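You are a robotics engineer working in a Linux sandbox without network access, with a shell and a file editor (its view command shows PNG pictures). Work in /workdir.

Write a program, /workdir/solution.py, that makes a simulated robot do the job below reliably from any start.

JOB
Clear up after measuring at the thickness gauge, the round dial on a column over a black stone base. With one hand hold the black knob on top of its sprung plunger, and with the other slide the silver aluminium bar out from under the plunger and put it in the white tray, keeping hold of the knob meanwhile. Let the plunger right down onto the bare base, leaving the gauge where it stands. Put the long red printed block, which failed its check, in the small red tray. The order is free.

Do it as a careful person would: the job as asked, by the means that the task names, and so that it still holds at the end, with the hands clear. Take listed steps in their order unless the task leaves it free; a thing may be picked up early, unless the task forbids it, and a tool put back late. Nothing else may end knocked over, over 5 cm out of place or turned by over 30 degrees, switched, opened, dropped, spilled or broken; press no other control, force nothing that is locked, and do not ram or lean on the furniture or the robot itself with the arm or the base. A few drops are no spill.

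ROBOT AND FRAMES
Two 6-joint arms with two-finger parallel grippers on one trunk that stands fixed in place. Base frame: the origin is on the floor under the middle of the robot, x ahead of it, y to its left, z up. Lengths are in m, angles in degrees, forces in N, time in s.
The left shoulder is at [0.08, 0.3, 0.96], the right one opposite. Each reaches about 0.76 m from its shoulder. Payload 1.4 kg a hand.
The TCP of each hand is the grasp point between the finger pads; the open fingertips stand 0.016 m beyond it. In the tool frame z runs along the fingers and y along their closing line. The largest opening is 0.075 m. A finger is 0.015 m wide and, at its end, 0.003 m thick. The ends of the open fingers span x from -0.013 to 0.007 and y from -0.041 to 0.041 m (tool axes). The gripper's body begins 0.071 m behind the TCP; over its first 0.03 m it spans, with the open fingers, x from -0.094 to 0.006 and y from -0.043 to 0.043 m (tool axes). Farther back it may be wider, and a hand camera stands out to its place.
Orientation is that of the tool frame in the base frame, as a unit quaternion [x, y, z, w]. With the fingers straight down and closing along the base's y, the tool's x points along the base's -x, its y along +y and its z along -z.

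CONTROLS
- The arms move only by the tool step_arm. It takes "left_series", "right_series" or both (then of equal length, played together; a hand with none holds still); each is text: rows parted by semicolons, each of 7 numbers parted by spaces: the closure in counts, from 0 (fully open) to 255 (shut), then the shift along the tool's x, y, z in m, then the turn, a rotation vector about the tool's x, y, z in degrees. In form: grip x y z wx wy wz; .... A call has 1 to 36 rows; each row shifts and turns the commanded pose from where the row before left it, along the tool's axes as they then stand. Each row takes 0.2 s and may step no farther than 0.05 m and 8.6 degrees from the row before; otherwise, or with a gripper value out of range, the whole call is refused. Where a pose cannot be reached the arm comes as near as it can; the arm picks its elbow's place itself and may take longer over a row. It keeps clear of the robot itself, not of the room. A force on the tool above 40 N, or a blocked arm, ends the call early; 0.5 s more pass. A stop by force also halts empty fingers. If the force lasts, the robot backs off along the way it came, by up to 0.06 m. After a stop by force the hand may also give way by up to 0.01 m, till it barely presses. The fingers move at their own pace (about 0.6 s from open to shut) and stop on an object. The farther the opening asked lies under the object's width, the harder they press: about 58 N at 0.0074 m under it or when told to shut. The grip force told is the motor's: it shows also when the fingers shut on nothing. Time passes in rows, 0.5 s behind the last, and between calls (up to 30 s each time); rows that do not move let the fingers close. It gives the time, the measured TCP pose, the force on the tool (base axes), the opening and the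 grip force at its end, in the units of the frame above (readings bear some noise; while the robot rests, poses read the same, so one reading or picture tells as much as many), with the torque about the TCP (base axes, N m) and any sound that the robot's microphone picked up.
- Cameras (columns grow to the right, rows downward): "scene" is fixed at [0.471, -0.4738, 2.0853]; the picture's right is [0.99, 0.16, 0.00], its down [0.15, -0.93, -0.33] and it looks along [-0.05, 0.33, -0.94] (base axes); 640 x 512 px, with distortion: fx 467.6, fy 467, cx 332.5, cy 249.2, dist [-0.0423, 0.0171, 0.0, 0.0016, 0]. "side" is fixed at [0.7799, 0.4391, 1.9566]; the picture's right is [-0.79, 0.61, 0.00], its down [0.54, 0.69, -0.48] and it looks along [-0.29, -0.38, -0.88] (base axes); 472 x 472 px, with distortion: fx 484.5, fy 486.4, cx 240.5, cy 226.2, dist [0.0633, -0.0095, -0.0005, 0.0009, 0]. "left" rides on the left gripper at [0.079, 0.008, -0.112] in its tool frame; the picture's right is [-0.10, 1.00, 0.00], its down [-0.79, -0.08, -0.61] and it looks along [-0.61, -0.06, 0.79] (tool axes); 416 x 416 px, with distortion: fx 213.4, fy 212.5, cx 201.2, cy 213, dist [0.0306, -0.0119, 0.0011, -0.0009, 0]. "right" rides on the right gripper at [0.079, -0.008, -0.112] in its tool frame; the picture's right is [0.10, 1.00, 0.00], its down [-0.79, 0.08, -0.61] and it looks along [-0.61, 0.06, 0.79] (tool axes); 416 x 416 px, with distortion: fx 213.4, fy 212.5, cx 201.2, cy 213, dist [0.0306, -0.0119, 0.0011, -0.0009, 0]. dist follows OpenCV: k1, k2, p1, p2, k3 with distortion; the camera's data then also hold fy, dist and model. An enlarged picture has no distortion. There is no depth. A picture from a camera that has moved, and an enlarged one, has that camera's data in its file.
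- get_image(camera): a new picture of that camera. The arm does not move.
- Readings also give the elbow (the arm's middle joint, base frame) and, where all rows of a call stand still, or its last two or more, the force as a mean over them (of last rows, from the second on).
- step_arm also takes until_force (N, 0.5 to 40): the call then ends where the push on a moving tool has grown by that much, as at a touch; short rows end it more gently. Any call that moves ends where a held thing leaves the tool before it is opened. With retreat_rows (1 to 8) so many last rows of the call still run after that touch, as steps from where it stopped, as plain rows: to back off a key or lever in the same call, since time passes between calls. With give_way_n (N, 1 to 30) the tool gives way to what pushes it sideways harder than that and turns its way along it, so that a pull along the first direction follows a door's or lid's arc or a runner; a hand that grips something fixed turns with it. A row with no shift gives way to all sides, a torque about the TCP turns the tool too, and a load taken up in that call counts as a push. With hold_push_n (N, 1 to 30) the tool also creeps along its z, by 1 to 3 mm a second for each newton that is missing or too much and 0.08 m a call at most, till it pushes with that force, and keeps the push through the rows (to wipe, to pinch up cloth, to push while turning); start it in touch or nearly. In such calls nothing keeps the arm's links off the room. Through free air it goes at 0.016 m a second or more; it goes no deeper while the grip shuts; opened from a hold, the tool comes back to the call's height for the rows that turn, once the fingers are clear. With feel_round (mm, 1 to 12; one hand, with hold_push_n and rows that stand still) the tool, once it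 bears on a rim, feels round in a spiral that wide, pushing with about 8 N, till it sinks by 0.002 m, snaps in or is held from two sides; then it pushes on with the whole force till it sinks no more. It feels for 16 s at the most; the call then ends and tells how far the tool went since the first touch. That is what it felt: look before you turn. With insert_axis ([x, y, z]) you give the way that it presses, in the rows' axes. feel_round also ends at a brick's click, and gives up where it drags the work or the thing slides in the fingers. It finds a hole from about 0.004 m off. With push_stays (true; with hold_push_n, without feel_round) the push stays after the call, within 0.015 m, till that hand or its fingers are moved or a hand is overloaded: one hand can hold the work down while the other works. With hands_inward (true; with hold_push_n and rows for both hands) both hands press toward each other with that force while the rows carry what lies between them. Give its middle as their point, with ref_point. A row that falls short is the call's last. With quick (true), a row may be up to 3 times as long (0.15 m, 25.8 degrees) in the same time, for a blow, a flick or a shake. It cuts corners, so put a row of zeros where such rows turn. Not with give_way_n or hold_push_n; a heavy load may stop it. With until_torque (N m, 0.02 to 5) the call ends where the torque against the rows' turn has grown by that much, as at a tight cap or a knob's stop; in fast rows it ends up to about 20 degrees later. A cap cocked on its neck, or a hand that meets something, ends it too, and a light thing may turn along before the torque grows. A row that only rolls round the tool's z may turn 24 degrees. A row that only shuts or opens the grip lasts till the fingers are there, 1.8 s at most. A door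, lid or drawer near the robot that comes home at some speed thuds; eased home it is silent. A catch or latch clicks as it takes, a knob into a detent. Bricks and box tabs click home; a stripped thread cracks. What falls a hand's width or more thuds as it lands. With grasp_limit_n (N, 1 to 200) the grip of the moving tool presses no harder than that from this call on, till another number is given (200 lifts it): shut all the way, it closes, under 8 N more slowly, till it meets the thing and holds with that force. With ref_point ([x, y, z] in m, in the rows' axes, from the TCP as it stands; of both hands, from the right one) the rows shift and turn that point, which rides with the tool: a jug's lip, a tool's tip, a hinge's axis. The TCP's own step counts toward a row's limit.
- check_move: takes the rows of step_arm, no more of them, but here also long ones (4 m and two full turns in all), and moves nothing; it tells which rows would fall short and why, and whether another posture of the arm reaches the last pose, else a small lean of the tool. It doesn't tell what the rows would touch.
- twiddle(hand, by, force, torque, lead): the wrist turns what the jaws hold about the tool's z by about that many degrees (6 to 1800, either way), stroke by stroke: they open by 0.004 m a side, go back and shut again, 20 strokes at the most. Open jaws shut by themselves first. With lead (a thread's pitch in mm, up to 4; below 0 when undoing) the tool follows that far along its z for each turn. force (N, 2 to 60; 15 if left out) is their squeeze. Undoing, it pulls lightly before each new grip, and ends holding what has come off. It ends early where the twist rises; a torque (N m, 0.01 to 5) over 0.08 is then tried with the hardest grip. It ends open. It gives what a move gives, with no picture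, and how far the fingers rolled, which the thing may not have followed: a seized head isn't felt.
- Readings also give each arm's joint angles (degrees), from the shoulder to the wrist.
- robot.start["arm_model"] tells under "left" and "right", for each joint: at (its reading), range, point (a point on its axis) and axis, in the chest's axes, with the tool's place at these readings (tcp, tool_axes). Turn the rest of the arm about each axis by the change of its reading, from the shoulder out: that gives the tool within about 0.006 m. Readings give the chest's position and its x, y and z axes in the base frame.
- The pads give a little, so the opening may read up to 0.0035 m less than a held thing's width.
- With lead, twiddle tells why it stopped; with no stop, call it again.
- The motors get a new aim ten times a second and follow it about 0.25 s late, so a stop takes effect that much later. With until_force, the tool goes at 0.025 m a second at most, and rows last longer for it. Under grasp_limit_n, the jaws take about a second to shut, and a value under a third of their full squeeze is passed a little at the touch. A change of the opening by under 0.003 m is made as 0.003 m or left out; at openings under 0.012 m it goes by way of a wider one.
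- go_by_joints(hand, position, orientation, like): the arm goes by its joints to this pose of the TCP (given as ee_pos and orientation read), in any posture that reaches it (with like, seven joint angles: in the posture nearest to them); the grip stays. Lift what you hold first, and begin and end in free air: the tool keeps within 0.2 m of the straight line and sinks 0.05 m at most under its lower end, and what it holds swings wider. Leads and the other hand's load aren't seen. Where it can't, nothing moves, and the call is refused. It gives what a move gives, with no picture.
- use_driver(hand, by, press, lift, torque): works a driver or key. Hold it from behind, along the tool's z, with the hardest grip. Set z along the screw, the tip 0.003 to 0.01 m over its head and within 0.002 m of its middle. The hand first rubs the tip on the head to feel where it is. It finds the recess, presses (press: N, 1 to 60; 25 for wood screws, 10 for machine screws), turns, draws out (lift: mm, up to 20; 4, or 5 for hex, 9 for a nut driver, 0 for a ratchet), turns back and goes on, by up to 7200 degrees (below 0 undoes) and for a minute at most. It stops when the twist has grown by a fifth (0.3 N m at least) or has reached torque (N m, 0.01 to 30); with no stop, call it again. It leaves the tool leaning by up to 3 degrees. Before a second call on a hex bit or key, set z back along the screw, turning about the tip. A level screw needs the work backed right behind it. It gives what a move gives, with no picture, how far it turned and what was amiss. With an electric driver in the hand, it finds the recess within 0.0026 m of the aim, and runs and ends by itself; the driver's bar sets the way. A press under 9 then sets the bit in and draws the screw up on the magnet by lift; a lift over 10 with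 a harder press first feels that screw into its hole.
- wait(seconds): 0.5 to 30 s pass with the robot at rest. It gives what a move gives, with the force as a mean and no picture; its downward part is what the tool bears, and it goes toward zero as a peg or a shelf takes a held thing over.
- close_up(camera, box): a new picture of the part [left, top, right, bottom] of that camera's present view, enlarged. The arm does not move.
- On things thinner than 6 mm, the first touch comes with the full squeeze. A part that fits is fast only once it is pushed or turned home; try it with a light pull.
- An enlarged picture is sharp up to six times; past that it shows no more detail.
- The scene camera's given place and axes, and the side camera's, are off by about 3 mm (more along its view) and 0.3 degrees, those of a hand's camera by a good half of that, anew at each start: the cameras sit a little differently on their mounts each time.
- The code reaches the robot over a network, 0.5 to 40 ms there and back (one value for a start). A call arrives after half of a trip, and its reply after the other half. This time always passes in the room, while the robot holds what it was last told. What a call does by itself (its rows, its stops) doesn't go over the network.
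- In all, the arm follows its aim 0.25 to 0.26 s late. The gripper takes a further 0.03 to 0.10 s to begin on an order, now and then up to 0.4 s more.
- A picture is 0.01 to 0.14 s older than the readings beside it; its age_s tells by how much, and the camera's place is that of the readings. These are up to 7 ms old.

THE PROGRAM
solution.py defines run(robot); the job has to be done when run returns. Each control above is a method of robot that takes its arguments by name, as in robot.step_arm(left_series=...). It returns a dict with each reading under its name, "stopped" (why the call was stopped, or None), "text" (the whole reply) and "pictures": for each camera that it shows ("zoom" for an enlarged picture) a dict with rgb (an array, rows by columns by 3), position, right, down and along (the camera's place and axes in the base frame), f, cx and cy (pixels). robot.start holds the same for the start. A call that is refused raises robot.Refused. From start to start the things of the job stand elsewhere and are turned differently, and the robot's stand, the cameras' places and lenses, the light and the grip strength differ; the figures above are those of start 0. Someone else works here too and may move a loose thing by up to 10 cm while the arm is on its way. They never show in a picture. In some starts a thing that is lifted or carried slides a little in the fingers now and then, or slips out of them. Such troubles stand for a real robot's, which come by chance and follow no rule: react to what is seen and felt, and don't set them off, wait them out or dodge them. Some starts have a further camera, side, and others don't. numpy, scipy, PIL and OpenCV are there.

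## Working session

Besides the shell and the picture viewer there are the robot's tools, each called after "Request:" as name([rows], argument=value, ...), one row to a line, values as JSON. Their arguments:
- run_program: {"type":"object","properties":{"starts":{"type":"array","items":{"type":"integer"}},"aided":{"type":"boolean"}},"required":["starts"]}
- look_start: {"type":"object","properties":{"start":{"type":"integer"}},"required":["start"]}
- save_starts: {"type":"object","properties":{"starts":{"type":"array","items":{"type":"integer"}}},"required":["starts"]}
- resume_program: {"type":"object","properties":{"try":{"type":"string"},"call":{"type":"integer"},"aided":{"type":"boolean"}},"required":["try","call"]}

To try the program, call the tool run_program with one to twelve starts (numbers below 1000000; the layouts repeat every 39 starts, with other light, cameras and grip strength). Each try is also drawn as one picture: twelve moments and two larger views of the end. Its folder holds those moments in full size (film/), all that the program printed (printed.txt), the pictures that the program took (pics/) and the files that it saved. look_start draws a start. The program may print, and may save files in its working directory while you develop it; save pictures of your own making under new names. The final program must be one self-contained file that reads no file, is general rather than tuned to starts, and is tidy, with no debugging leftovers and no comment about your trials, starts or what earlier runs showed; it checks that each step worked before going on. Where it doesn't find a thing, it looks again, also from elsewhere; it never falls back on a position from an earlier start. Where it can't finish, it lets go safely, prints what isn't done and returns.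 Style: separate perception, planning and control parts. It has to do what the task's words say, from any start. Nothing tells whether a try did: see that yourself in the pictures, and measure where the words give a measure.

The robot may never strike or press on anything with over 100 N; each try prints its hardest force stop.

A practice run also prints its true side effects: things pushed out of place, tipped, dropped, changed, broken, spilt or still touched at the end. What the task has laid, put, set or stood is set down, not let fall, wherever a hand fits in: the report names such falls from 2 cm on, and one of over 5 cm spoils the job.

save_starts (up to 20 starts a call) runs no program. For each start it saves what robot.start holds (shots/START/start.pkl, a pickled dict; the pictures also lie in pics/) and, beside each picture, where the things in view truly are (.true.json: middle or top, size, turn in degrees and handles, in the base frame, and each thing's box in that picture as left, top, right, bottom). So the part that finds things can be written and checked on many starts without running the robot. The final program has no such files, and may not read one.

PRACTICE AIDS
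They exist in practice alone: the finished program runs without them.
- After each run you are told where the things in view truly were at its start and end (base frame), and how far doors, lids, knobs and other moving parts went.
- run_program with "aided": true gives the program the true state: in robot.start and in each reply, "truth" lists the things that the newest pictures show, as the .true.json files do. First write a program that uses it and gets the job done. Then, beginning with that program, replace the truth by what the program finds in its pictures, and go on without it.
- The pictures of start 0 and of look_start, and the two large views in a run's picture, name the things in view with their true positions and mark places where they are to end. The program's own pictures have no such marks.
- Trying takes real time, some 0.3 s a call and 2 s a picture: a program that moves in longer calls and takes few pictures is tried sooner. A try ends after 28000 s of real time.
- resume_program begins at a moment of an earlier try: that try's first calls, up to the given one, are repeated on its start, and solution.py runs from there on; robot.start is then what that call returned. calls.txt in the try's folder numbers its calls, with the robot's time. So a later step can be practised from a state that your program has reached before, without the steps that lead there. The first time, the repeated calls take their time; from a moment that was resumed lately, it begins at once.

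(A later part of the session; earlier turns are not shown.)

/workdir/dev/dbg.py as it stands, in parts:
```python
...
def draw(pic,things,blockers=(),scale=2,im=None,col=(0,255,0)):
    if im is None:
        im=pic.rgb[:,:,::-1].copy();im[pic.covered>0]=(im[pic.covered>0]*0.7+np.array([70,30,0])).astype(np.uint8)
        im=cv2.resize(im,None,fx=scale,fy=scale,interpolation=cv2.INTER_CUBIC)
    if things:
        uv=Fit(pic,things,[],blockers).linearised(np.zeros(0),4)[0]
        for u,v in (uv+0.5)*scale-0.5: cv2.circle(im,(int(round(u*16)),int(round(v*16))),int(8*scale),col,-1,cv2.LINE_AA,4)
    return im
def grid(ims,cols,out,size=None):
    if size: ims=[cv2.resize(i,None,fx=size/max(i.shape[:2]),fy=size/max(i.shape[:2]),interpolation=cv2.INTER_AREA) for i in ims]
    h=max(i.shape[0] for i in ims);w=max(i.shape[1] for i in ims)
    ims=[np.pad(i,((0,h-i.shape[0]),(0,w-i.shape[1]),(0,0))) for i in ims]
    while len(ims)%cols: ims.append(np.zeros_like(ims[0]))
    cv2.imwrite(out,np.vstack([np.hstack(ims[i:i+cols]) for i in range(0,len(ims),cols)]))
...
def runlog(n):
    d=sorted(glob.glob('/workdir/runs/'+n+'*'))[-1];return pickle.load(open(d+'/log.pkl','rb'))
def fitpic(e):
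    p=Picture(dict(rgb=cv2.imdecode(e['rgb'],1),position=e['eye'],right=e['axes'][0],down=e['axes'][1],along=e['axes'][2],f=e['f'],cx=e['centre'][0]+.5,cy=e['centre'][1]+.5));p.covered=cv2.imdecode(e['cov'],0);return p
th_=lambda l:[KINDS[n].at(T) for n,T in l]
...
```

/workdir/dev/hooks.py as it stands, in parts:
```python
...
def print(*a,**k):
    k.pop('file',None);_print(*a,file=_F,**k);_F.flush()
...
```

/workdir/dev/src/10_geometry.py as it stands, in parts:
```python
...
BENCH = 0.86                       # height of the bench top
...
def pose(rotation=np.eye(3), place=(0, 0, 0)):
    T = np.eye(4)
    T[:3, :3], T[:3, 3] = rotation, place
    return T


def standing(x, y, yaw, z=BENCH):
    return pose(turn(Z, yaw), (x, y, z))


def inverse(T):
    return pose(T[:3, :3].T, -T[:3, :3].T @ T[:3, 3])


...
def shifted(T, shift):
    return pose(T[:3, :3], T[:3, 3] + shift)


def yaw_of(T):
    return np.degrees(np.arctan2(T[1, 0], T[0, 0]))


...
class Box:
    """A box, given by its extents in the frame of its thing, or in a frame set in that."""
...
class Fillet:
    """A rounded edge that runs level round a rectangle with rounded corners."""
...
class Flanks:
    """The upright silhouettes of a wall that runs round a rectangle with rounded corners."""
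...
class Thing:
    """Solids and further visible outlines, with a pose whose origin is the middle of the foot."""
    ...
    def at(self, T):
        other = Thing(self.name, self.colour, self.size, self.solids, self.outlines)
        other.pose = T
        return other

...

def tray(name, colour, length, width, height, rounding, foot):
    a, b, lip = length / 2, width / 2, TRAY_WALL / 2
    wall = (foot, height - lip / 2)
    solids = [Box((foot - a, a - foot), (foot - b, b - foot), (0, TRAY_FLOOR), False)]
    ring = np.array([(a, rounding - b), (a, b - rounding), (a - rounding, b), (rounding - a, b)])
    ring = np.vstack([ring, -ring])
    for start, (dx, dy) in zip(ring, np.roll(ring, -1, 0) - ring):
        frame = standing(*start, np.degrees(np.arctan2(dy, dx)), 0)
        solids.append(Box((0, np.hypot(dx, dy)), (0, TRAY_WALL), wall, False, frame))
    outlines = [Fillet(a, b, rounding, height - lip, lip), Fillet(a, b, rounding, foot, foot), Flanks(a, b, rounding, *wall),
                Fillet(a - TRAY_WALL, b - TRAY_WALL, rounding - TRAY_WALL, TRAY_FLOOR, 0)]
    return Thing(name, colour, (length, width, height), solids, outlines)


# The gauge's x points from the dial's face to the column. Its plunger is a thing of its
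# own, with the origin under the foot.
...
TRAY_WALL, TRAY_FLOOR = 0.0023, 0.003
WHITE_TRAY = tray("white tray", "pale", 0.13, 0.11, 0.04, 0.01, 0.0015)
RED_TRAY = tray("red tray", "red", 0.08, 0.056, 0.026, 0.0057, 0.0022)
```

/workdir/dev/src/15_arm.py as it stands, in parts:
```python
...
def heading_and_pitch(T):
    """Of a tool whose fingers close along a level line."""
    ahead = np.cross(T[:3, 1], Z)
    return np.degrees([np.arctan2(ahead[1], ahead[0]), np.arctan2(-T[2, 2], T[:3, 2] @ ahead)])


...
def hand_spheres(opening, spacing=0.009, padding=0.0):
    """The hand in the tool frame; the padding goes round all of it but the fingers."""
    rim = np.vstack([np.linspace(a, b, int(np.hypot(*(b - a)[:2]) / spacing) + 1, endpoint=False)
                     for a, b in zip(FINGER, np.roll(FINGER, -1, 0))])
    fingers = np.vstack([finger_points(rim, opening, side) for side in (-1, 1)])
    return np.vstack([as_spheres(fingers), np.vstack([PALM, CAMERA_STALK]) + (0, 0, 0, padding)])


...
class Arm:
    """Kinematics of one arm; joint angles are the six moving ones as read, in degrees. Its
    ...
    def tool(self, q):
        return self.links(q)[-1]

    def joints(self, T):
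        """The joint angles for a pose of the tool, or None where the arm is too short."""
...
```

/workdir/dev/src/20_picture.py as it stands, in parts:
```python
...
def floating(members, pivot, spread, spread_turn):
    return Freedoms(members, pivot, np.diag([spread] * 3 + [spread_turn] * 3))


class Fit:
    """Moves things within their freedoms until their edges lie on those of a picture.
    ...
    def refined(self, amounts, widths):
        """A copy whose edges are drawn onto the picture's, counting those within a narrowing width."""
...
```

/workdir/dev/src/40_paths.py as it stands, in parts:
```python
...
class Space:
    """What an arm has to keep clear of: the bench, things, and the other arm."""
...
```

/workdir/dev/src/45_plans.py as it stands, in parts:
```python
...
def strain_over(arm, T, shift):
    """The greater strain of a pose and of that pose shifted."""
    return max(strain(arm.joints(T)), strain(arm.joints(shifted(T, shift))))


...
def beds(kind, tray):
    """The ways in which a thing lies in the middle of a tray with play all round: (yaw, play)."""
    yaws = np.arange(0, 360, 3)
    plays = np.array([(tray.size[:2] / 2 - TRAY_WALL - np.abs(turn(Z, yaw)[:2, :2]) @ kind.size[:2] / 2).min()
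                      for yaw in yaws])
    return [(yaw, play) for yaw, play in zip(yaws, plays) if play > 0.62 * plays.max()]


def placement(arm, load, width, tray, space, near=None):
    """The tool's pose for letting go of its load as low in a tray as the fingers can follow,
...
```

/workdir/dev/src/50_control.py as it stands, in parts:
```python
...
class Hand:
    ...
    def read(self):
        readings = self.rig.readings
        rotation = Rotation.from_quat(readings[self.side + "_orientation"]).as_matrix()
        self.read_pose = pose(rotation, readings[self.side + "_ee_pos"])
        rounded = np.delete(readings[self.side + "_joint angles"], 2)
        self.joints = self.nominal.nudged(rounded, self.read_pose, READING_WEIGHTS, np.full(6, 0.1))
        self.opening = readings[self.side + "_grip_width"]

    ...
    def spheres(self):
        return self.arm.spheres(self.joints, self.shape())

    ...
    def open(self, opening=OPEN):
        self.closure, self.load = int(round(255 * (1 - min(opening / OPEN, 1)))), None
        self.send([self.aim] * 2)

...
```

View /workdir/runs/010_start3/film.png

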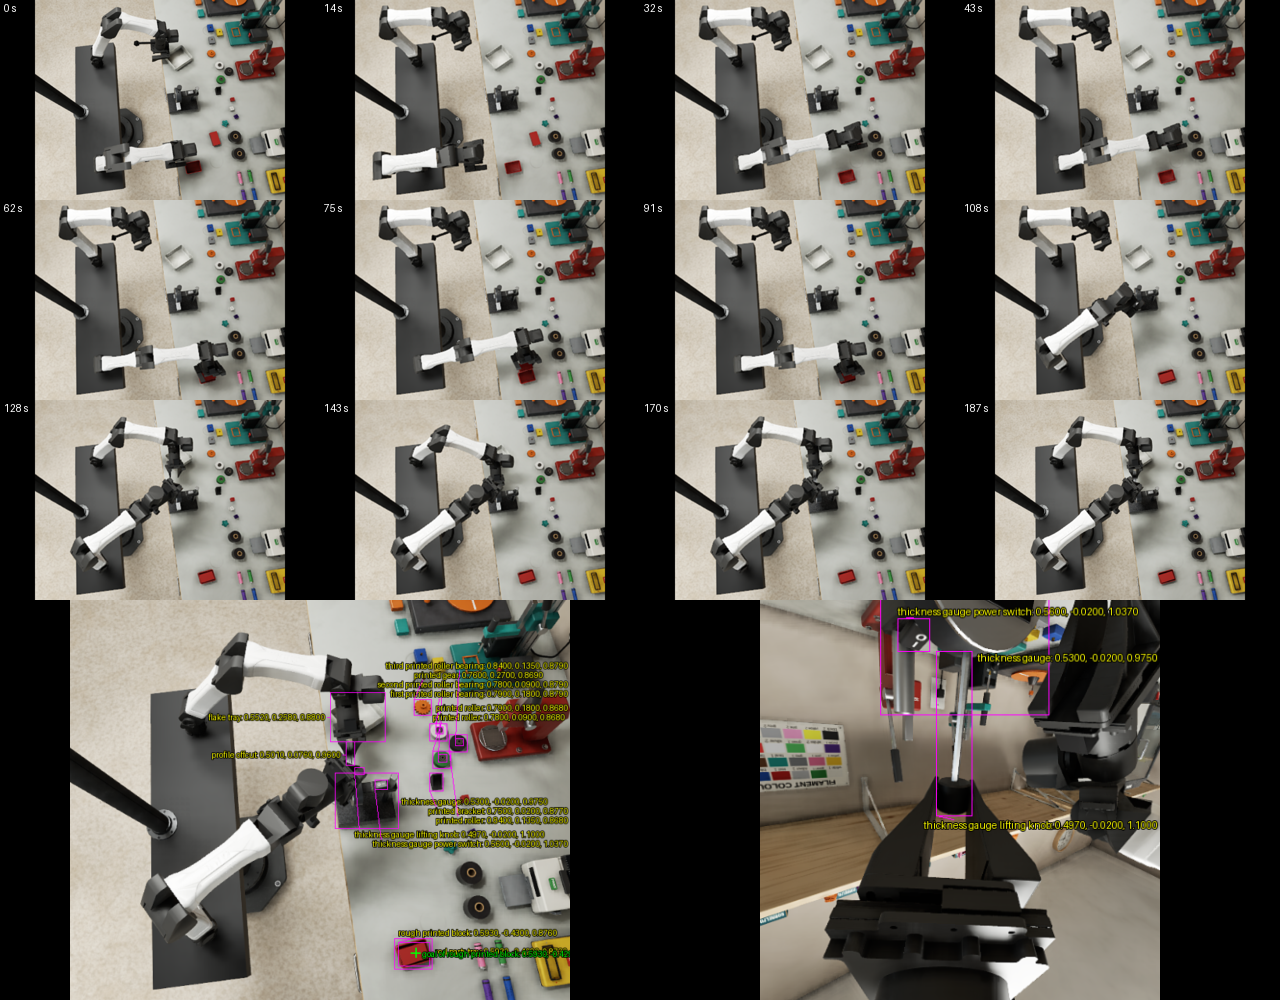

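```bash
cd /workdir/dev; cat ../runs/010_start3/log.txt | cut -c1-200 | head -130 | grep -v examine; cat cal3.py; cat fv.py
```

```text
   4.3 locate r gauge
   4.3 locate r block
   4.3 locate r red tray
   4.3 locate l white tray
   4.3 put r block,red tray
   4.3 locate r red tray
   4.3 locate r block
   4.3 pick r block,red tray
  16.4 view r block
  18.5   mount right 0.80 [-0.5  0.4  1.6]
  18.5   look#8 r block 0 [0.37] [160] corr [0. 0. 0.] [0. 0. 0.] own [ 0.5 -0.5 -0.2]
  18.5 SETBACK the block is not where it was
  18.5 recover r 
  18.5 withdraw r 
  18.5 put r block,red tray
  18.5 locate r red tray
  18.5 locate r block
  18.5 pick r block,red tray
  23.3 view r block
  25.5   look#13 r block 1 [0.88] [185] corr [-7.5 -1.  -0.3] [-1.3 -0.  -0.3] own [ 0.4 -0.   0.1]
  30.3   look#14 r block 1 [0.87] [266] corr [ 0.3  1.1 -0.8] [-0.1  0.  -0.3] own [-0.1 -0.1  0.1]
  30.3 align r block
  31.5    settle r 1 [-0.5 -2.1 -3.9] -> [-0.1 -0.3 -0.3] 0.6
  31.5   look#15 r block 1 [0.85] [294] corr [-0.   1.8  0.3] [-0.  -0.   0.1] own [ 0.  -0.3 -0. ]
  35.4    settle r 4 [-0.  -2.3 -0.5] -> [0.4 0.5 0.6] 0.7
  35.4   look#16 r block 1 [0.86] [299] corr [-0.1  0.8 -0.5] [0.  0.1 0.1] own [-0.1 -0.3 -0. ]
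  39.4    settle r 1 [-0.3  1.6 -1. ] -> [ 1.  -0.2  1.9] 0.9
  39.4    creep r 4 len 21 off [1.9 1.2 1.6 1.1] F [1.2, 0.1, 1.2]
  39.4 take r block
  40.7    grip r (40,) 69.2 38.1
  42.5 lay r red tray
  42.5 SETBACK the right arm does not reach that far
  42.5 recover r 
  42.5 withdraw r 
  44.6 put r block,red tray
  44.6 locate r red tray
  44.6 lay r red tray
  50.6   look#18 r red tray 1 [0.77 0.96] [350 155] corr [2.9 2.4 0.7] [-0.8 -0.9  0.5] own [ 0.4  0.3  0.4  0.1 -0.1  0.1 -0.1 -0.2 -0.2]
  50.6 align r red tray
  52.9    creep r 2 len 12 off [1.3 1.3] F [3.5, 0.3, 1.0]
  52.9   look#19 r red tray 1 [0.75 0.93] [238 184] corr [-0.  -0.3 -0.5] [ 0.3 -0.1  0.1] own [ 0.2 -0.   0.6 -0.2  1.  -0.1  0.   0.1 -0.1]
  55.4    creep r 2 len 5 off [1.1 0.7] F [13.3, 1.8, 0.2]
  55.4   look#20 r red tray 1 [0.76 0.91] [283 181] corr [-0.4 -2.3 -0.8] [ 0.1  0.1 -0.1] own [ 0.   0.2  0.1 -0.1  0.  -0.  -0.   0.3 -0. ]
  60.5    settle r 5 [-0.2  2.7  1.8] -> [ 0.9  0.3 -1.4] 0.9
  60.5   look#21 r red tray 1 [0.75 0.95] [361 185] corr [0.2 0.4 1.3] [-0.5 -0.1  0. ] own [ 0.  -0.  -0.6  0.1 -1.   0.  -0.  -0.3 -0. ]
  62.9    creep r 2 len 5 off [0.9 3. ] F [6.2, 1.1, -0.1]
  66.6    settle r 4 [0.5 1.  5.1] -> [0.2 0.3 0.1] 0.4
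  66.6   look#22 r red tray 1 [0.74 0.93] [301 182] corr [ 0.2  1.6 -0.2] [ 0.8 -0.1  0.1] own [ 0.   0.   0.6 -0.2  1.  -0.1  0.  -0.  -0. ]
  69.8    creep r 3 len 2 off [2.9 5.  3. ] F [8.9, 0.7, 0.4]
  70.8    settle r 1 [-0.2 -0.4  3.5] -> [ 0.2 -0.2  1.4] 0.6
  70.8   look#23 r red tray 1 [0.76 0.91] [282 176] corr [-0.5 -2.5 -0.6] [-0.1  0.2 -0.2] own [-0.   0.1  0.  -0.1 -0.  -0.  -0.   0.2  0.1]
  72.2    settle r 1 [0.5 2.7 2.1] -> [ 1.  -0.2  0.1] 0.9
  72.2   look#24 r red tray 1 [0.77 0.95] [364 184] corr [-0.1 -0.6 -0.4] [ 0.4 -0.  -0. ] own [-0.  -0.2 -0.7  0.2 -0.9  0.1  0.1  0.3 -0. ]
  72.2 SETBACK the right hand does not line up with the red tray
  72.2 recover r 
  72.2 withdraw r 
  75.1 put r block,red tray
  75.1 locate r red tray
  75.1 lay r red tray
  77.2   look#26 r red tray 1 [0.74 0.96] [398 182] corr [ 0.1 -0.1  1.6] [-0.9 -0.2  0. ] own [ 0.  -0.2  0.1  0.1 -0.   0.1  0.2 -0.6 -0.3]
  77.2 align r red tray
  78.5    creep r 1 len 8 off [1.4] F [-13.1, 0.7, -2.1]
  86.3    settle r 8 [ 0.4 -0.   3.9] -> [-1.1 -0.9  1.1] 1.2
  86.3   look#27 r red tray 1 [0.72 0.92] [255 189] corr [-0.8 -1.7 -1.2] [ 0.2  0.1 -0.1] own [ 0.1  0.4  0.6 -0.2  1.   0.   0.1  0.3  0. ]
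  88.7    creep r 2 len 5 off [2.4 0.5] F [-3.0, -0.6, -1.5]
  88.7   look#28 r red tray 1 [0.73 0.9 ] [349 181] corr [ 0.  -0.5  0.6] [-0.6 -0.2  0.2] own [ 0.1 -0.1 -0.1 -0.2 -0.  -0.1  0.1  0.  -0.5]
  92.9    creep r 4 len 24 off [0.6 0.6 0.6 0.7] F [0.1, -0.6, 0.9]
  92.9 let_go r 
  98.7    creep r 5 len 30 off [0.4 1.  1.1 0.9 0.9] F [-0.5, -0.7, 0.6]
  98.7 sees_inside r block,red tray
  98.7   look#29 r red tray,block 2 [0.76 0.8 ] [278 175] corr [-0.1  0.7  0.5] [ 0.2  0.  -0.1] own [-0.2 -0.3  0.2 -0.1 -0.1 -0.1  0.1 -0.2  0.6]
  98.7 hold_knob r 
 100.0 view r gauge,plunger,bar
 108.3   look#30 r gauge,plunger,bar 3 [0.71 0.72 0.7 ] [352  93 200] corr [-0.6 -1.8 -0.3] [-0.5 -0.1 -0.5] own [-0.2 -0.  -0.  -0.2  0.1  0.   0.3]
 110.9   look#31 r gauge,plunger 2 [0.72 0.69] [240  92] corr [ 0.6  1.6 -0.7] [-0.2  0.2  0.2] own [-0.1 -0.1 -0.1 -0. ]
 113.3   look#32 r gauge,plunger 2 [0.69 0.71] [275 126] corr [0.2 0.5 0.2] [-0.2  0.2 -0. ] own [-0.1 -0.1 -0.1  0.1]
 113.3 align r gauge,plunger
 114.6    settle r 1 [ 1.2 -1.1  2.9] -> [-0.9 -0.3  0.1] 0.4
 114.6   look#33 r gauge,plunger 2 [0.68 0.7 ] [271 130] corr [-0.8  1.7  0.3] [-0.   0.1  0.1] own [-0.1  0.1 -0.3  0.1]
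 116.8    settle r 2 [ 0.1 -2.4 -0.4] -> [-1.  -1.2 -0.7] 0.6
 116.8   look#34 r gauge,plunger 2 [0.69 0.72] [273 130] corr [-0.1  0.3 -0.1] [-0.1  0.   0.1] own [-0.   0.  -0.1 -0. ]
 121.0    grip r (20,) 21.2 19.9
 121.0 reach_for_bar l 
 122.1 view l gauge,bar,plunger
 126.1   mount left 0.80 [-0.1  1.2  0.4]
 126.1   look#36 l gauge,bar,plunger 3 [0.77 0.44 0.64] [296  76  55] corr [-6.1  5.6 -4.3] [1.1 3.  1. ] own [ 0.1  0.3  0.3 -0.3 -0.1 -0.  -0. ]
 129.5   look#37 l gauge,bar,plunger 3 [0.66 0.6  0.73] [308  36  46] corr [ 0.4  0.6 -2.3] [0.3 0.1 0.1] own [ 0.   0.1  0.1  0.2 -0.1  0.  -0. ]
 129.5 align l gauge,bar,plunger
 135.4    creep l 6 len 35 off [2.6 1.  2.1 2.8 0.9 1.3] F [-3.7, 1.7, -0.2]
 135.4   look#38 l gauge,bar,plunger 3 [0.69 0.64 0.81] [313  36  44] corr [0.2 0.3 0.2] [-0.   0.1 -0.2] own [ 0.1 -0.1 -0.1 -0.  -0.  -0.   0.1]
 135.4 move_plunger r 
 140.5    settle r 3 [ 0.5 -1.   6.3] -> [ 0.7 -0.4  1.8] 0.9
 140.5    creep r 5 len 12 off [0.1 1.1 0.3 0.3 0.8] F [-1.0, -1.6, -5.4]
 140.5 slide_bar_out l 
 140.5 take l bar
 142.2    grip l (40,) 19.4 39.3
 146.9    creep l 5 len 31 off [1.4 0.8 0.5 1.1 0.7] F [6.0, -2.3, 0.8]
 146.9 let_go l 
 152.7    creep l 5 len 32 off [1.3 0.7 1.7 2.4 0.8] F [-0.6, 1.0, 1.0]
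 152.7   look#39 l gauge,bar,plunger 3 [0.67 0.55 0.69] [299  43  42] corr [-0.   0.1 -0.4] [ 0.1  0.1 -0.1] own [-0.2  0.5 -0.1 -0.2 -0.   0.1  0.3]
 152.7 take l bar
 154.8    grip l (40,) 19.4 37.9
 160.5    creep l 6 len 36 off [0.6 0.6 1.4 2.7 3.3 3.7] F [1.8, -1.7, -1.2]
 162.3 put l bar,white tray
 162.3 locate l white tray
 162.3 lay l white tray
 162.3 stop_over l white tray
 162.3 SETBACK the white tray cannot be reached
from cal1 import *
import dbg
def mk(name,colour,size):
    def f(p):
        length,width,height=p['l'],p['w'],p['h'];dbg.TRAY_WALL=p['wall'];rounding,foot=p['r'],p['foot']
        t=tray(name,colour,length,width,height,rounding,foot);a,b=length/2,width/2
        t.outlines[3]=Fillet(a-p['fi'],b-p['fi'],max(rounding-p['fi'],0.001),p['fz'],0)
        t.outlines[1]=Fillet(a-p['tp'],b-p['tp'],rounding,foot,foot)
        return t
    return f,dict(l=size[0],w=size[1],h=size[2],wall=0.002,r=size[3],foot=0.002,fi=0.002,fz=0.003,tp=0)
P0={'red tray':mk('red tray','red',(0.08,0.056,0.026,0.006)),'white tray':mk('white tray','pale',(0.13,0.11,0.04,0.01))}
name=sys.argv[1];f,p=P0[name];items=[]
for d in sorted(glob.glob('/workdir/runs/00[78]*')):
    for e in pickle.load(open(d+'/log.pkl','rb'))['fits']:
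        if e['end'][0][0]==name and e['support'][0]>0.5 and (name[0]=='w' or e.get('cam')=='right'): items.append([fitpic(e),e['end'][0][1],th_(e['end'][1:]+e['bl'])])
for s,tag,cam,names,e,poses,sc in pickle.load(open('/tmp/cal.pkl','rb')):
    if names[0]==name and (tag.endswith('2') or name[0]=='w' and cam not in arms):
        pic=Picture(e['pic']);cover(pic,e['r'],cam);items.append([pic,poses[0],[]])
def ev(p,upd=False):
    sh=f(p);tot=0
    for it in items:
        t=sh.at(it[1]);F=Fit(it[0],[t],[floating([0],t.middle,0.006,3)],[b for b in it[2] if b.name=='block'])
        F=F.refined(F.amounts,(2,1.3,1.0) if upd else (1.0,1.0));tot+=F.score
        if upd: it[1]=F.things[0].pose
    return tot/len(items)
print(len(items),ev(p,True))
for step in(0.001,0.0005,0.00025):
    ev(p,True);best=ev(p)
    for k in ('foot','r','fi','fz','wall','tp','h','w'):
        for sg in(1,-1):
            imp=False
            for _ in range(4):
                q=dict(p);q[k]+=sg*step
                if k in('wall','foot') and q[k]<0.0005 or q['foot']>=q['r']: break
                v=ev(q)
                if v>best: best,p,imp=v,q,True
                else: break
            if imp: break
    print(name,round(best,4),{k:round(v*1000,2) for k,v in p.items()},flush=True)
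import sys,cv2,numpy as np,glob
sys.path.insert(0,'/workdir/dev')
d=sys.argv[1];size=int(sys.argv[2]);ks=sys.argv[3:]
d=sorted(glob.glob('/workdir/runs/'+d+'*'))[-1]
ims=[cv2.imread(f'{d}/fit{int(k):03d}.jpg') for k in ks]
ims=[cv2.resize(i,None,fx=size/i.shape[0],fy=size/i.shape[0],interpolation=cv2.INTER_AREA) for i in ims]
cols=max(1,1500//max(i.shape[1] for i in ims));w=max(i.shape[1] for i in ims)
ims=[np.pad(i,((0,size-i.shape[0]),(0,w-i.shape[1]),(0,0))) for i in ims];cols=min(cols,len(ims))
while len(ims)%cols: ims.append(0*ims[0])
cv2.imwrite('/workdir/view/a.png',np.vstack([np.hstack(ims[i:i+cols]) for i in range(0,len(ims),cols)]))
```

```bash
cd /workdir/dev; export OMP_NUM_THREADS=1 OPENBLAS_NUM_THREADS=1; cat > v5.py <<'E'
from dbg import *
L=runlog('010_start3');e=L['fits'][40]
print([n for n,_ in e['bl']])
T,rp,q,op=e['hands']['left'];bl=th_(e['bl']);bar=[b for b in bl if b.name=='bar'][0]
load=bar.at(inverse(T)@bar.pose);print(load.pose,heading_and_pitch(T),q)
tr=th_(e['end'])[0];tr=tr.at(standing(0.547,0.257,31));A=Arm('left')
print(A.tool(q)-T)
oth=[b for b in bl if b.name not in('bar','white tray')]+[tr]
Tr,_,qr,opr=e['hands']['right']
for other in(None,Arm('right').spheres(qr,hand_spheres(opr))):
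    P,c=placement(A,load,0.02,tr,Space(oth,other));print(c,P is not None and heading_and_pitch(P))
floor=BENCH+.003
for yaw,play in beds(load,tr):
    level=standing(0,0,yaw_of(tr.pose)+yaw)@inverse(load.pose)
    T=shifted(level,(*tr.pose[:2,3],floor))
    print(yaw,'%.4f'%play,np.round(heading_and_pitch(T)),A.joints(T), strain_over(A,T,0.046*Z))
E
python v5.py
```

```text
['gauge', 'plunger', 'red tray', 'block', 'bar']
[[ 0.6487 -0.0112 -0.761  -0.001 ]
 [-0.006  -0.9999  0.0096 -0.0001]
 [-0.761  -0.0016 -0.6487  0.0324]
 [ 0.      0.      0.      1.    ]] [-88.7094  40.4786] [ 12.8048  34.4048  75.8021  51.3048  41.4744 -69.6982]
[[ 0.0533 -0.0011  0.0255  0.0056]
 [-0.0197 -0.0139 -0.0166 -0.0066]
 [-0.0158  0.0569  0.021   0.0072]
 [ 0.      0.      0.      0.    ]]
0.8077088189474714 [-5.3435 45.4481]
0.8077088189474714 [-5.3435 45.4481]
30 0.0057 [-119.   40.] None inf
33 0.0069 [-116.   40.] None inf
36 0.0083 [-113.   40.] None inf
39 0.0072 [-110.   40.] None inf
141 0.0072 [-8. 40.] None inf
144 0.0083 [-5. 40.] None inf
147 0.0069 [-2. 40.] None inf
150 0.0057 [ 1. 40.] None inf
210 0.0057 [61. 40.] None inf
213 0.0069 [64. 40.] None inf
216 0.0083 [67. 40.] None inf
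219 0.0072 [70. 40.] None inf
321 0.0072 [172.  40.] None inf
324 0.0083 [175.  40.] None inf
327 0.0069 [178.  40.] None inf
330 0.0057 [-179.   40.] None inf
```

```bash
cd /workdir/dev; export OMP_NUM_THREADS=1 OPENBLAS_NUM_THREADS=1; cat > v6.py <<'E'
from dbg import *
ims=[]
for r in('010_start12','010_start0','010_start8'):
    for k,e in enumerate(runlog(r)['fits']):
        if e['end'][0][0]=='white tray' and e['cam']=='left':
            p=fitpic(e);print(r,k,e['support'],p.size)
            if len(ims)<6:
                ims.append(p.rgb[:,:,::-1].copy())
grid(ims,3,'/workdir/view/a.png',500)
E
python v6.py
```

```text
010_start12 30 [0.5224 0.4805] [416 416]
010_start12 31 [0.5296 0.1904] [416 416]
010_start12 32 [0.682  0.6601] [416 416]
010_start0 34 [0.5764 0.6708] [416 416]
010_start0 35 [0.5007 0.6917] [416 416]
010_start0 36 [0.5137 0.47  ] [416 416]
010_start8 69 [0.4853 0.5479] [416 416]
010_start8 70 [0.4778 0.664 ] [416 416]
010_start8 71 [0.6164 0.633 ] [416 416]
```

View /workdir/view/a.png

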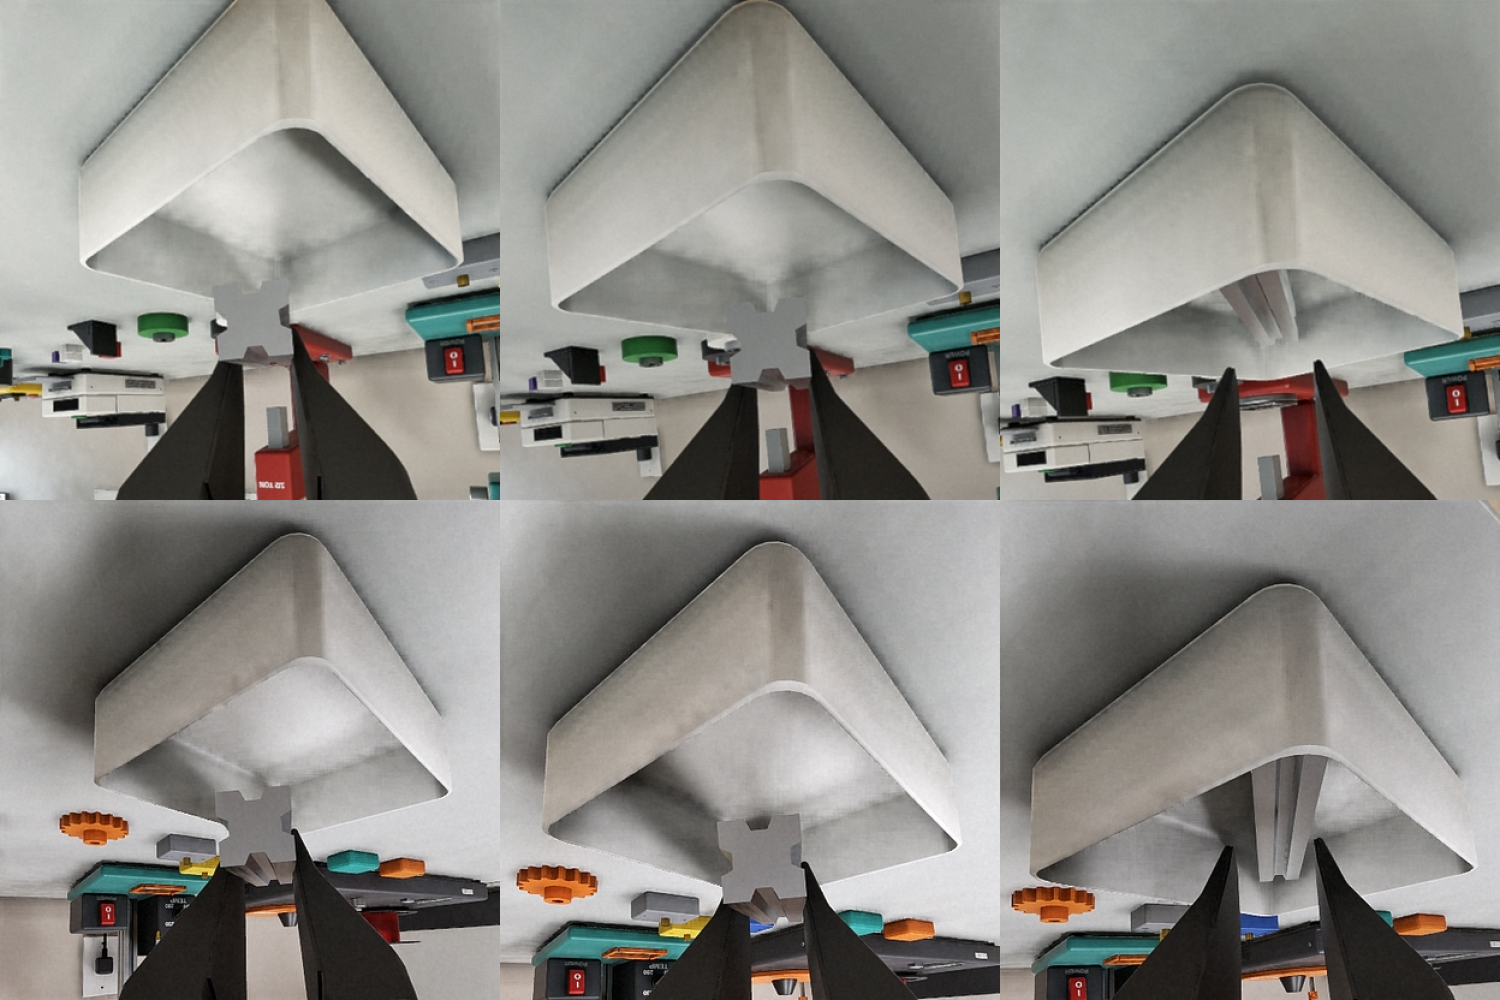

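```bash
cd /workdir/dev; export OMP_NUM_THREADS=1 OPENBLAS_NUM_THREADS=1; cat > cal4.py <<'E'
from cal1 import *
import dbg
def f(p):
    length,width,height=p['l'],p['w'],p['h'];dbg.TRAY_WALL=p['wall'];rounding,foot=p['r'],p['foot']
    t=tray('white tray','pale',length,width,height,rounding,foot);a,b=length/2,width/2
    t.outlines[1]=Fillet(a-p['tp'],b-p['tp'],rounding,foot+p['fz'],foot)
    t.outlines.pop(3)
    return t
p=dict(l=.13,w=.11,h=.04,wall=0.0023,r=0.01,foot=0.002,tp=0,fz=0);items=[]
for d in sorted(glob.glob('/workdir/runs/010*')):
    for e in pickle.load(open(d+'/log.pkl','rb'))['fits']:
        if e['end'][0][0]=='white tray' and e['support'][0]>0.47 and (e['cam']=='left' or e['t']<5): items.append([fitpic(e),e['end'][0][1],[b for b in th_(e['end'][1:]+e['bl']) if b.name=='bar'],e['cam']])
def ev(p,upd=False):
    sh=f(p);tot=[]
    for it in items:
        t=sh.at(it[1]);F=Fit(it[0],[t],[floating([0],t.middle,0.006,3)],it[2])
        F=F.refined(F.amounts,(2,1.3,1.0) if upd else (1.0,1.0));tot.append(F.score)
        if upd: it[1]=F.things[0].pose
    if upd: print(np.round(tot,2))
    return np.mean(tot)
print([i[3] for i in items],ev(p,True))
for step in(0.001,0.0005,0.00025):
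    ev(p,True);best=ev(p)
    for k in ('foot','r','wall','tp','fz','h','w'):
        for sg in(1,-1):
            imp=False
            for _ in range(4):
                q=dict(p);q[k]+=sg*step
                if k in('wall','foot') and q[k]<0.0005 or q['foot']>=q['r']: break
                v=ev(q)
                if v>best: best,p,imp=v,q,True
                else: break
            if imp: break
    print(round(best,4),{k:round(v*1000,2) for k,v in p.items()},flush=True)
ev(p,True)
grid([draw(it[0],[f(p).at(it[1])],it[2],1.2) for it in items if it[3]=='left'][:6],3,'/workdir/view/a.png',500)
E
python cal4.py
```

```text
[0.76 0.61 0.62 0.57 0.7  0.59 0.59 0.74 0.67 0.68 0.53 0.54 0.67]
['scene', 'left', 'left', 'left', 'scene', 'left', 'left', 'left', 'scene', 'scene', 'left', 'left', 'left'] 0.6365764556889092
[0.76 0.61 0.62 0.57 0.7  0.59 0.61 0.74 0.67 0.68 0.53 0.55 0.67]
0.6408 {'l': 130.0, 'w': 110.0, 'h': 40.0, 'wall': 2.3, 'r': 10.0, 'foot': 2.0, 'tp': 0, 'fz': 0}
[0.76 0.61 0.62 0.58 0.7  0.59 0.65 0.74 0.67 0.68 0.53 0.55 0.67]
0.6631 {'l': 130.0, 'w': 110.0, 'h': 39.5, 'wall': 1.8, 'r': 9.5, 'foot': 2.5, 'tp': 0, 'fz': 0}
[0.84 0.61 0.58 0.61 0.83 0.51 0.64 0.62 0.85 0.8  0.6  0.53 0.53]
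0.6745 {'l': 130.0, 'w': 109.75, 'h': 39.5, 'wall': 1.8, 'r': 9.75, 'foot': 2.25, 'tp': 0, 'fz': 0}
[0.84 0.58 0.6  0.61 0.83 0.52 0.65 0.68 0.83 0.82 0.6  0.55 0.55]
```

View /workdir/view/a.png

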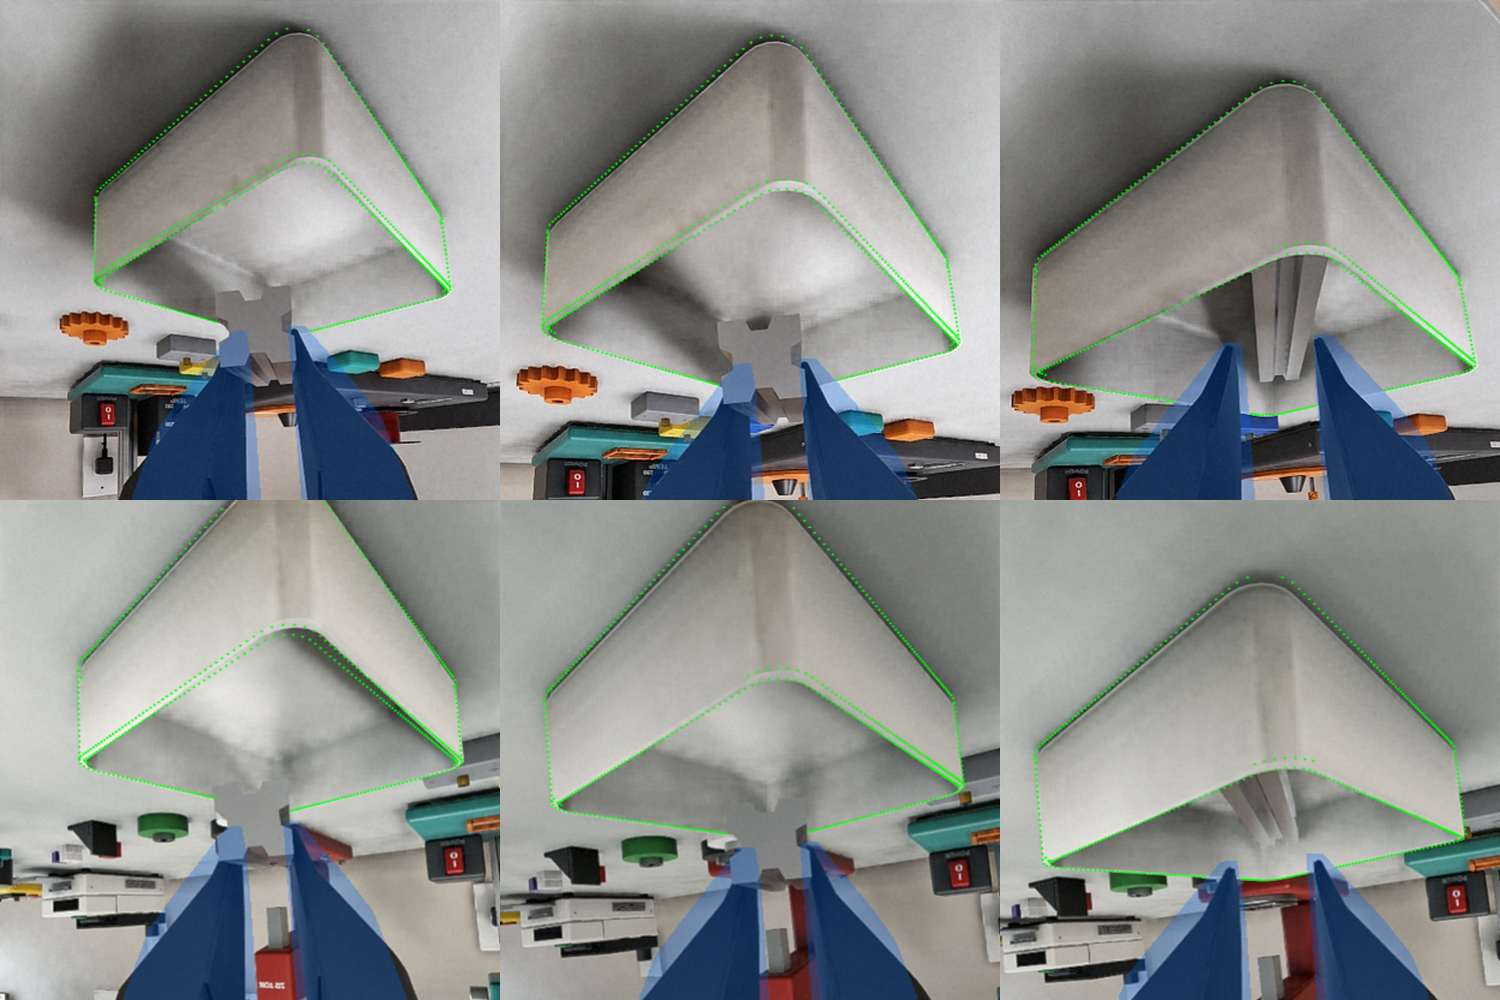

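```bash
cd /workdir/dev; cp -r src src_v10; python - <<'E'
import re
def sub(f,a,b):
    s=open(f).read();assert s.count(a)==1,(f,a,s.count(a));open(f,'w').write(s.replace(a,b))
g='src/10_geometry.py'
s=open(g).read();i=s.index('def tray(');j=s.index("# The gauge's x points")
s=s[:i]+'''def tray(name, colour, size, wall, rounding, foot, floor_shows):
    a, b, height = size[0] / 2, size[1] / 2, size[2]
    upright = (foot, height - wall / 4)
    solids = [Box((foot - a, a - foot), (foot - b, b - foot), (0, TRAY_FLOOR), False)]
    ring = np.array([(a, rounding - b), (a, b - rounding), (a - rounding, b), (rounding - a, b)])
    ring = np.vstack([ring, -ring])
    for start, (dx, dy) in zip(ring, np.roll(ring, -1, 0) - ring):
        frame = standing(*start, np.degrees(np.arctan2(dy, dx)), 0)
        solids.append(Box((0, np.hypot(dx, dy)), (0, wall), upright, False, frame))
    outlines = [Fillet(a, b, rounding, height - wall / 2, wall / 2), Fillet(a, b, rounding, foot, foot),
                Flanks(a, b, rounding, *upright)]
    if floor_shows:
        outlines.append(Fillet(a - wall, b - wall, rounding - wall, TRAY_FLOOR, 0))
    return Thing(name, colour, size, solids, outlines)


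'''+s[j:]
open(g,'w').write(s)
sub(g,'''WHITE_TRAY = tray("white tray", "pale", 0.13, 0.11, 0.04, 0.01, 0.0015)
RED_TRAY = tray("red tray", "red", 0.08, 0.056, 0.026, 0.0057, 0.0022)''','''WHITE_TRAY = tray("white tray", "pale", (0.13, 0.11, 0.0396), 0.0018, 0.0098, 0.0023, False)
RED_TRAY = tray("red tray", "red", (0.08, 0.056, 0.026), TRAY_WALL, 0.0057, 0.0022, True)''')
E
cat d1.py; cat v4.py
```

```text
from cal1 import *
def startpic(r,cam):
    d=dict(r['pictures'][cam]);K=np.array([[d['f'],0,d['cx']-0.5],[0,d['fy'],d['cy']-0.5],[0,0,1]]);K2=K.copy();K2[1,1]=d['f']
    d['rgb']=cv2.undistort(d['rgb'],K,np.array(d['dist'],float),None,K2);p=Picture(d);cover(p,r,cam);return p
if __name__=='__main__':
  for s in range(int(sys.argv[1]),39,2):
    r=pickle.load(open(f'../shots/{s}/start.pkl','rb'));o=true_things(shot_truth(s));out=[];t=time.time()
    for cam in('scene','side'):
        p=startpic(r,cam)
        for th,col,h in((GAUGE,'black',STONE),(WHITE_TRAY,'pale',0.04),(BLOCK,'red',0.025),(RED_TRAY,'red',0.026)):
            c=[a.pose for a in candidates(p,th,6)];T=o[th.name].pose
            e=[(apart(T,C)[0],abs((yaw_of(T)-yaw_of(C)+90)%180-90)) for C in c]
            k=[i for i,(a,b) in enumerate(e) if a<0.03 and b<20]
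            vis=p.shows(o[th.name].corners()).mean()
            out.append(f'{k[0]}/{len(c)}:{e[k[0]][0]*1000:2.0f},{e[k[0]][1]:2.0f}' if k else f'MISS(v{vis:.1f})')
    print(s,' '.join(out),'%.1f'%(time.time()-t))
from dbg import *
import copy
nf={}
for t in(RED_TRAY,WHITE_TRAY):
    u=t.at(None);u.outlines=t.outlines[:3];nf[t.name]=u
for r in('008_start8','008_start0','008_start3','008_start12','007'):
  L=runlog(r)
  for k,e in enumerate(L['fits']):
    if 'tray' not in e['end'][0][0]: continue
    out=[]
    for sub in({},nf):
        F=refit(e,sub);s='%.2f'%F.support[0]
        if len(e['end'])==2:
            a,b=F.things;R=a.pose[:3,:3];est=(b.middle-a.middle)@R
            if 'truth' in e:
                ta,tb=tru(e,a.name),tru(e,b.name);est=est-(np.array(tb['centre'])-ta['centre'])@turn(Z,ta['yaw'])
            s+=str(np.round(1000*est,1))
        out.append(s)
    if e.get('cam')!='right' or len(e['end'])==2: print(r[-3:],k,e.get('cam'),e['end'][0][0],'%.2f'%e['support'][0],*out)
```

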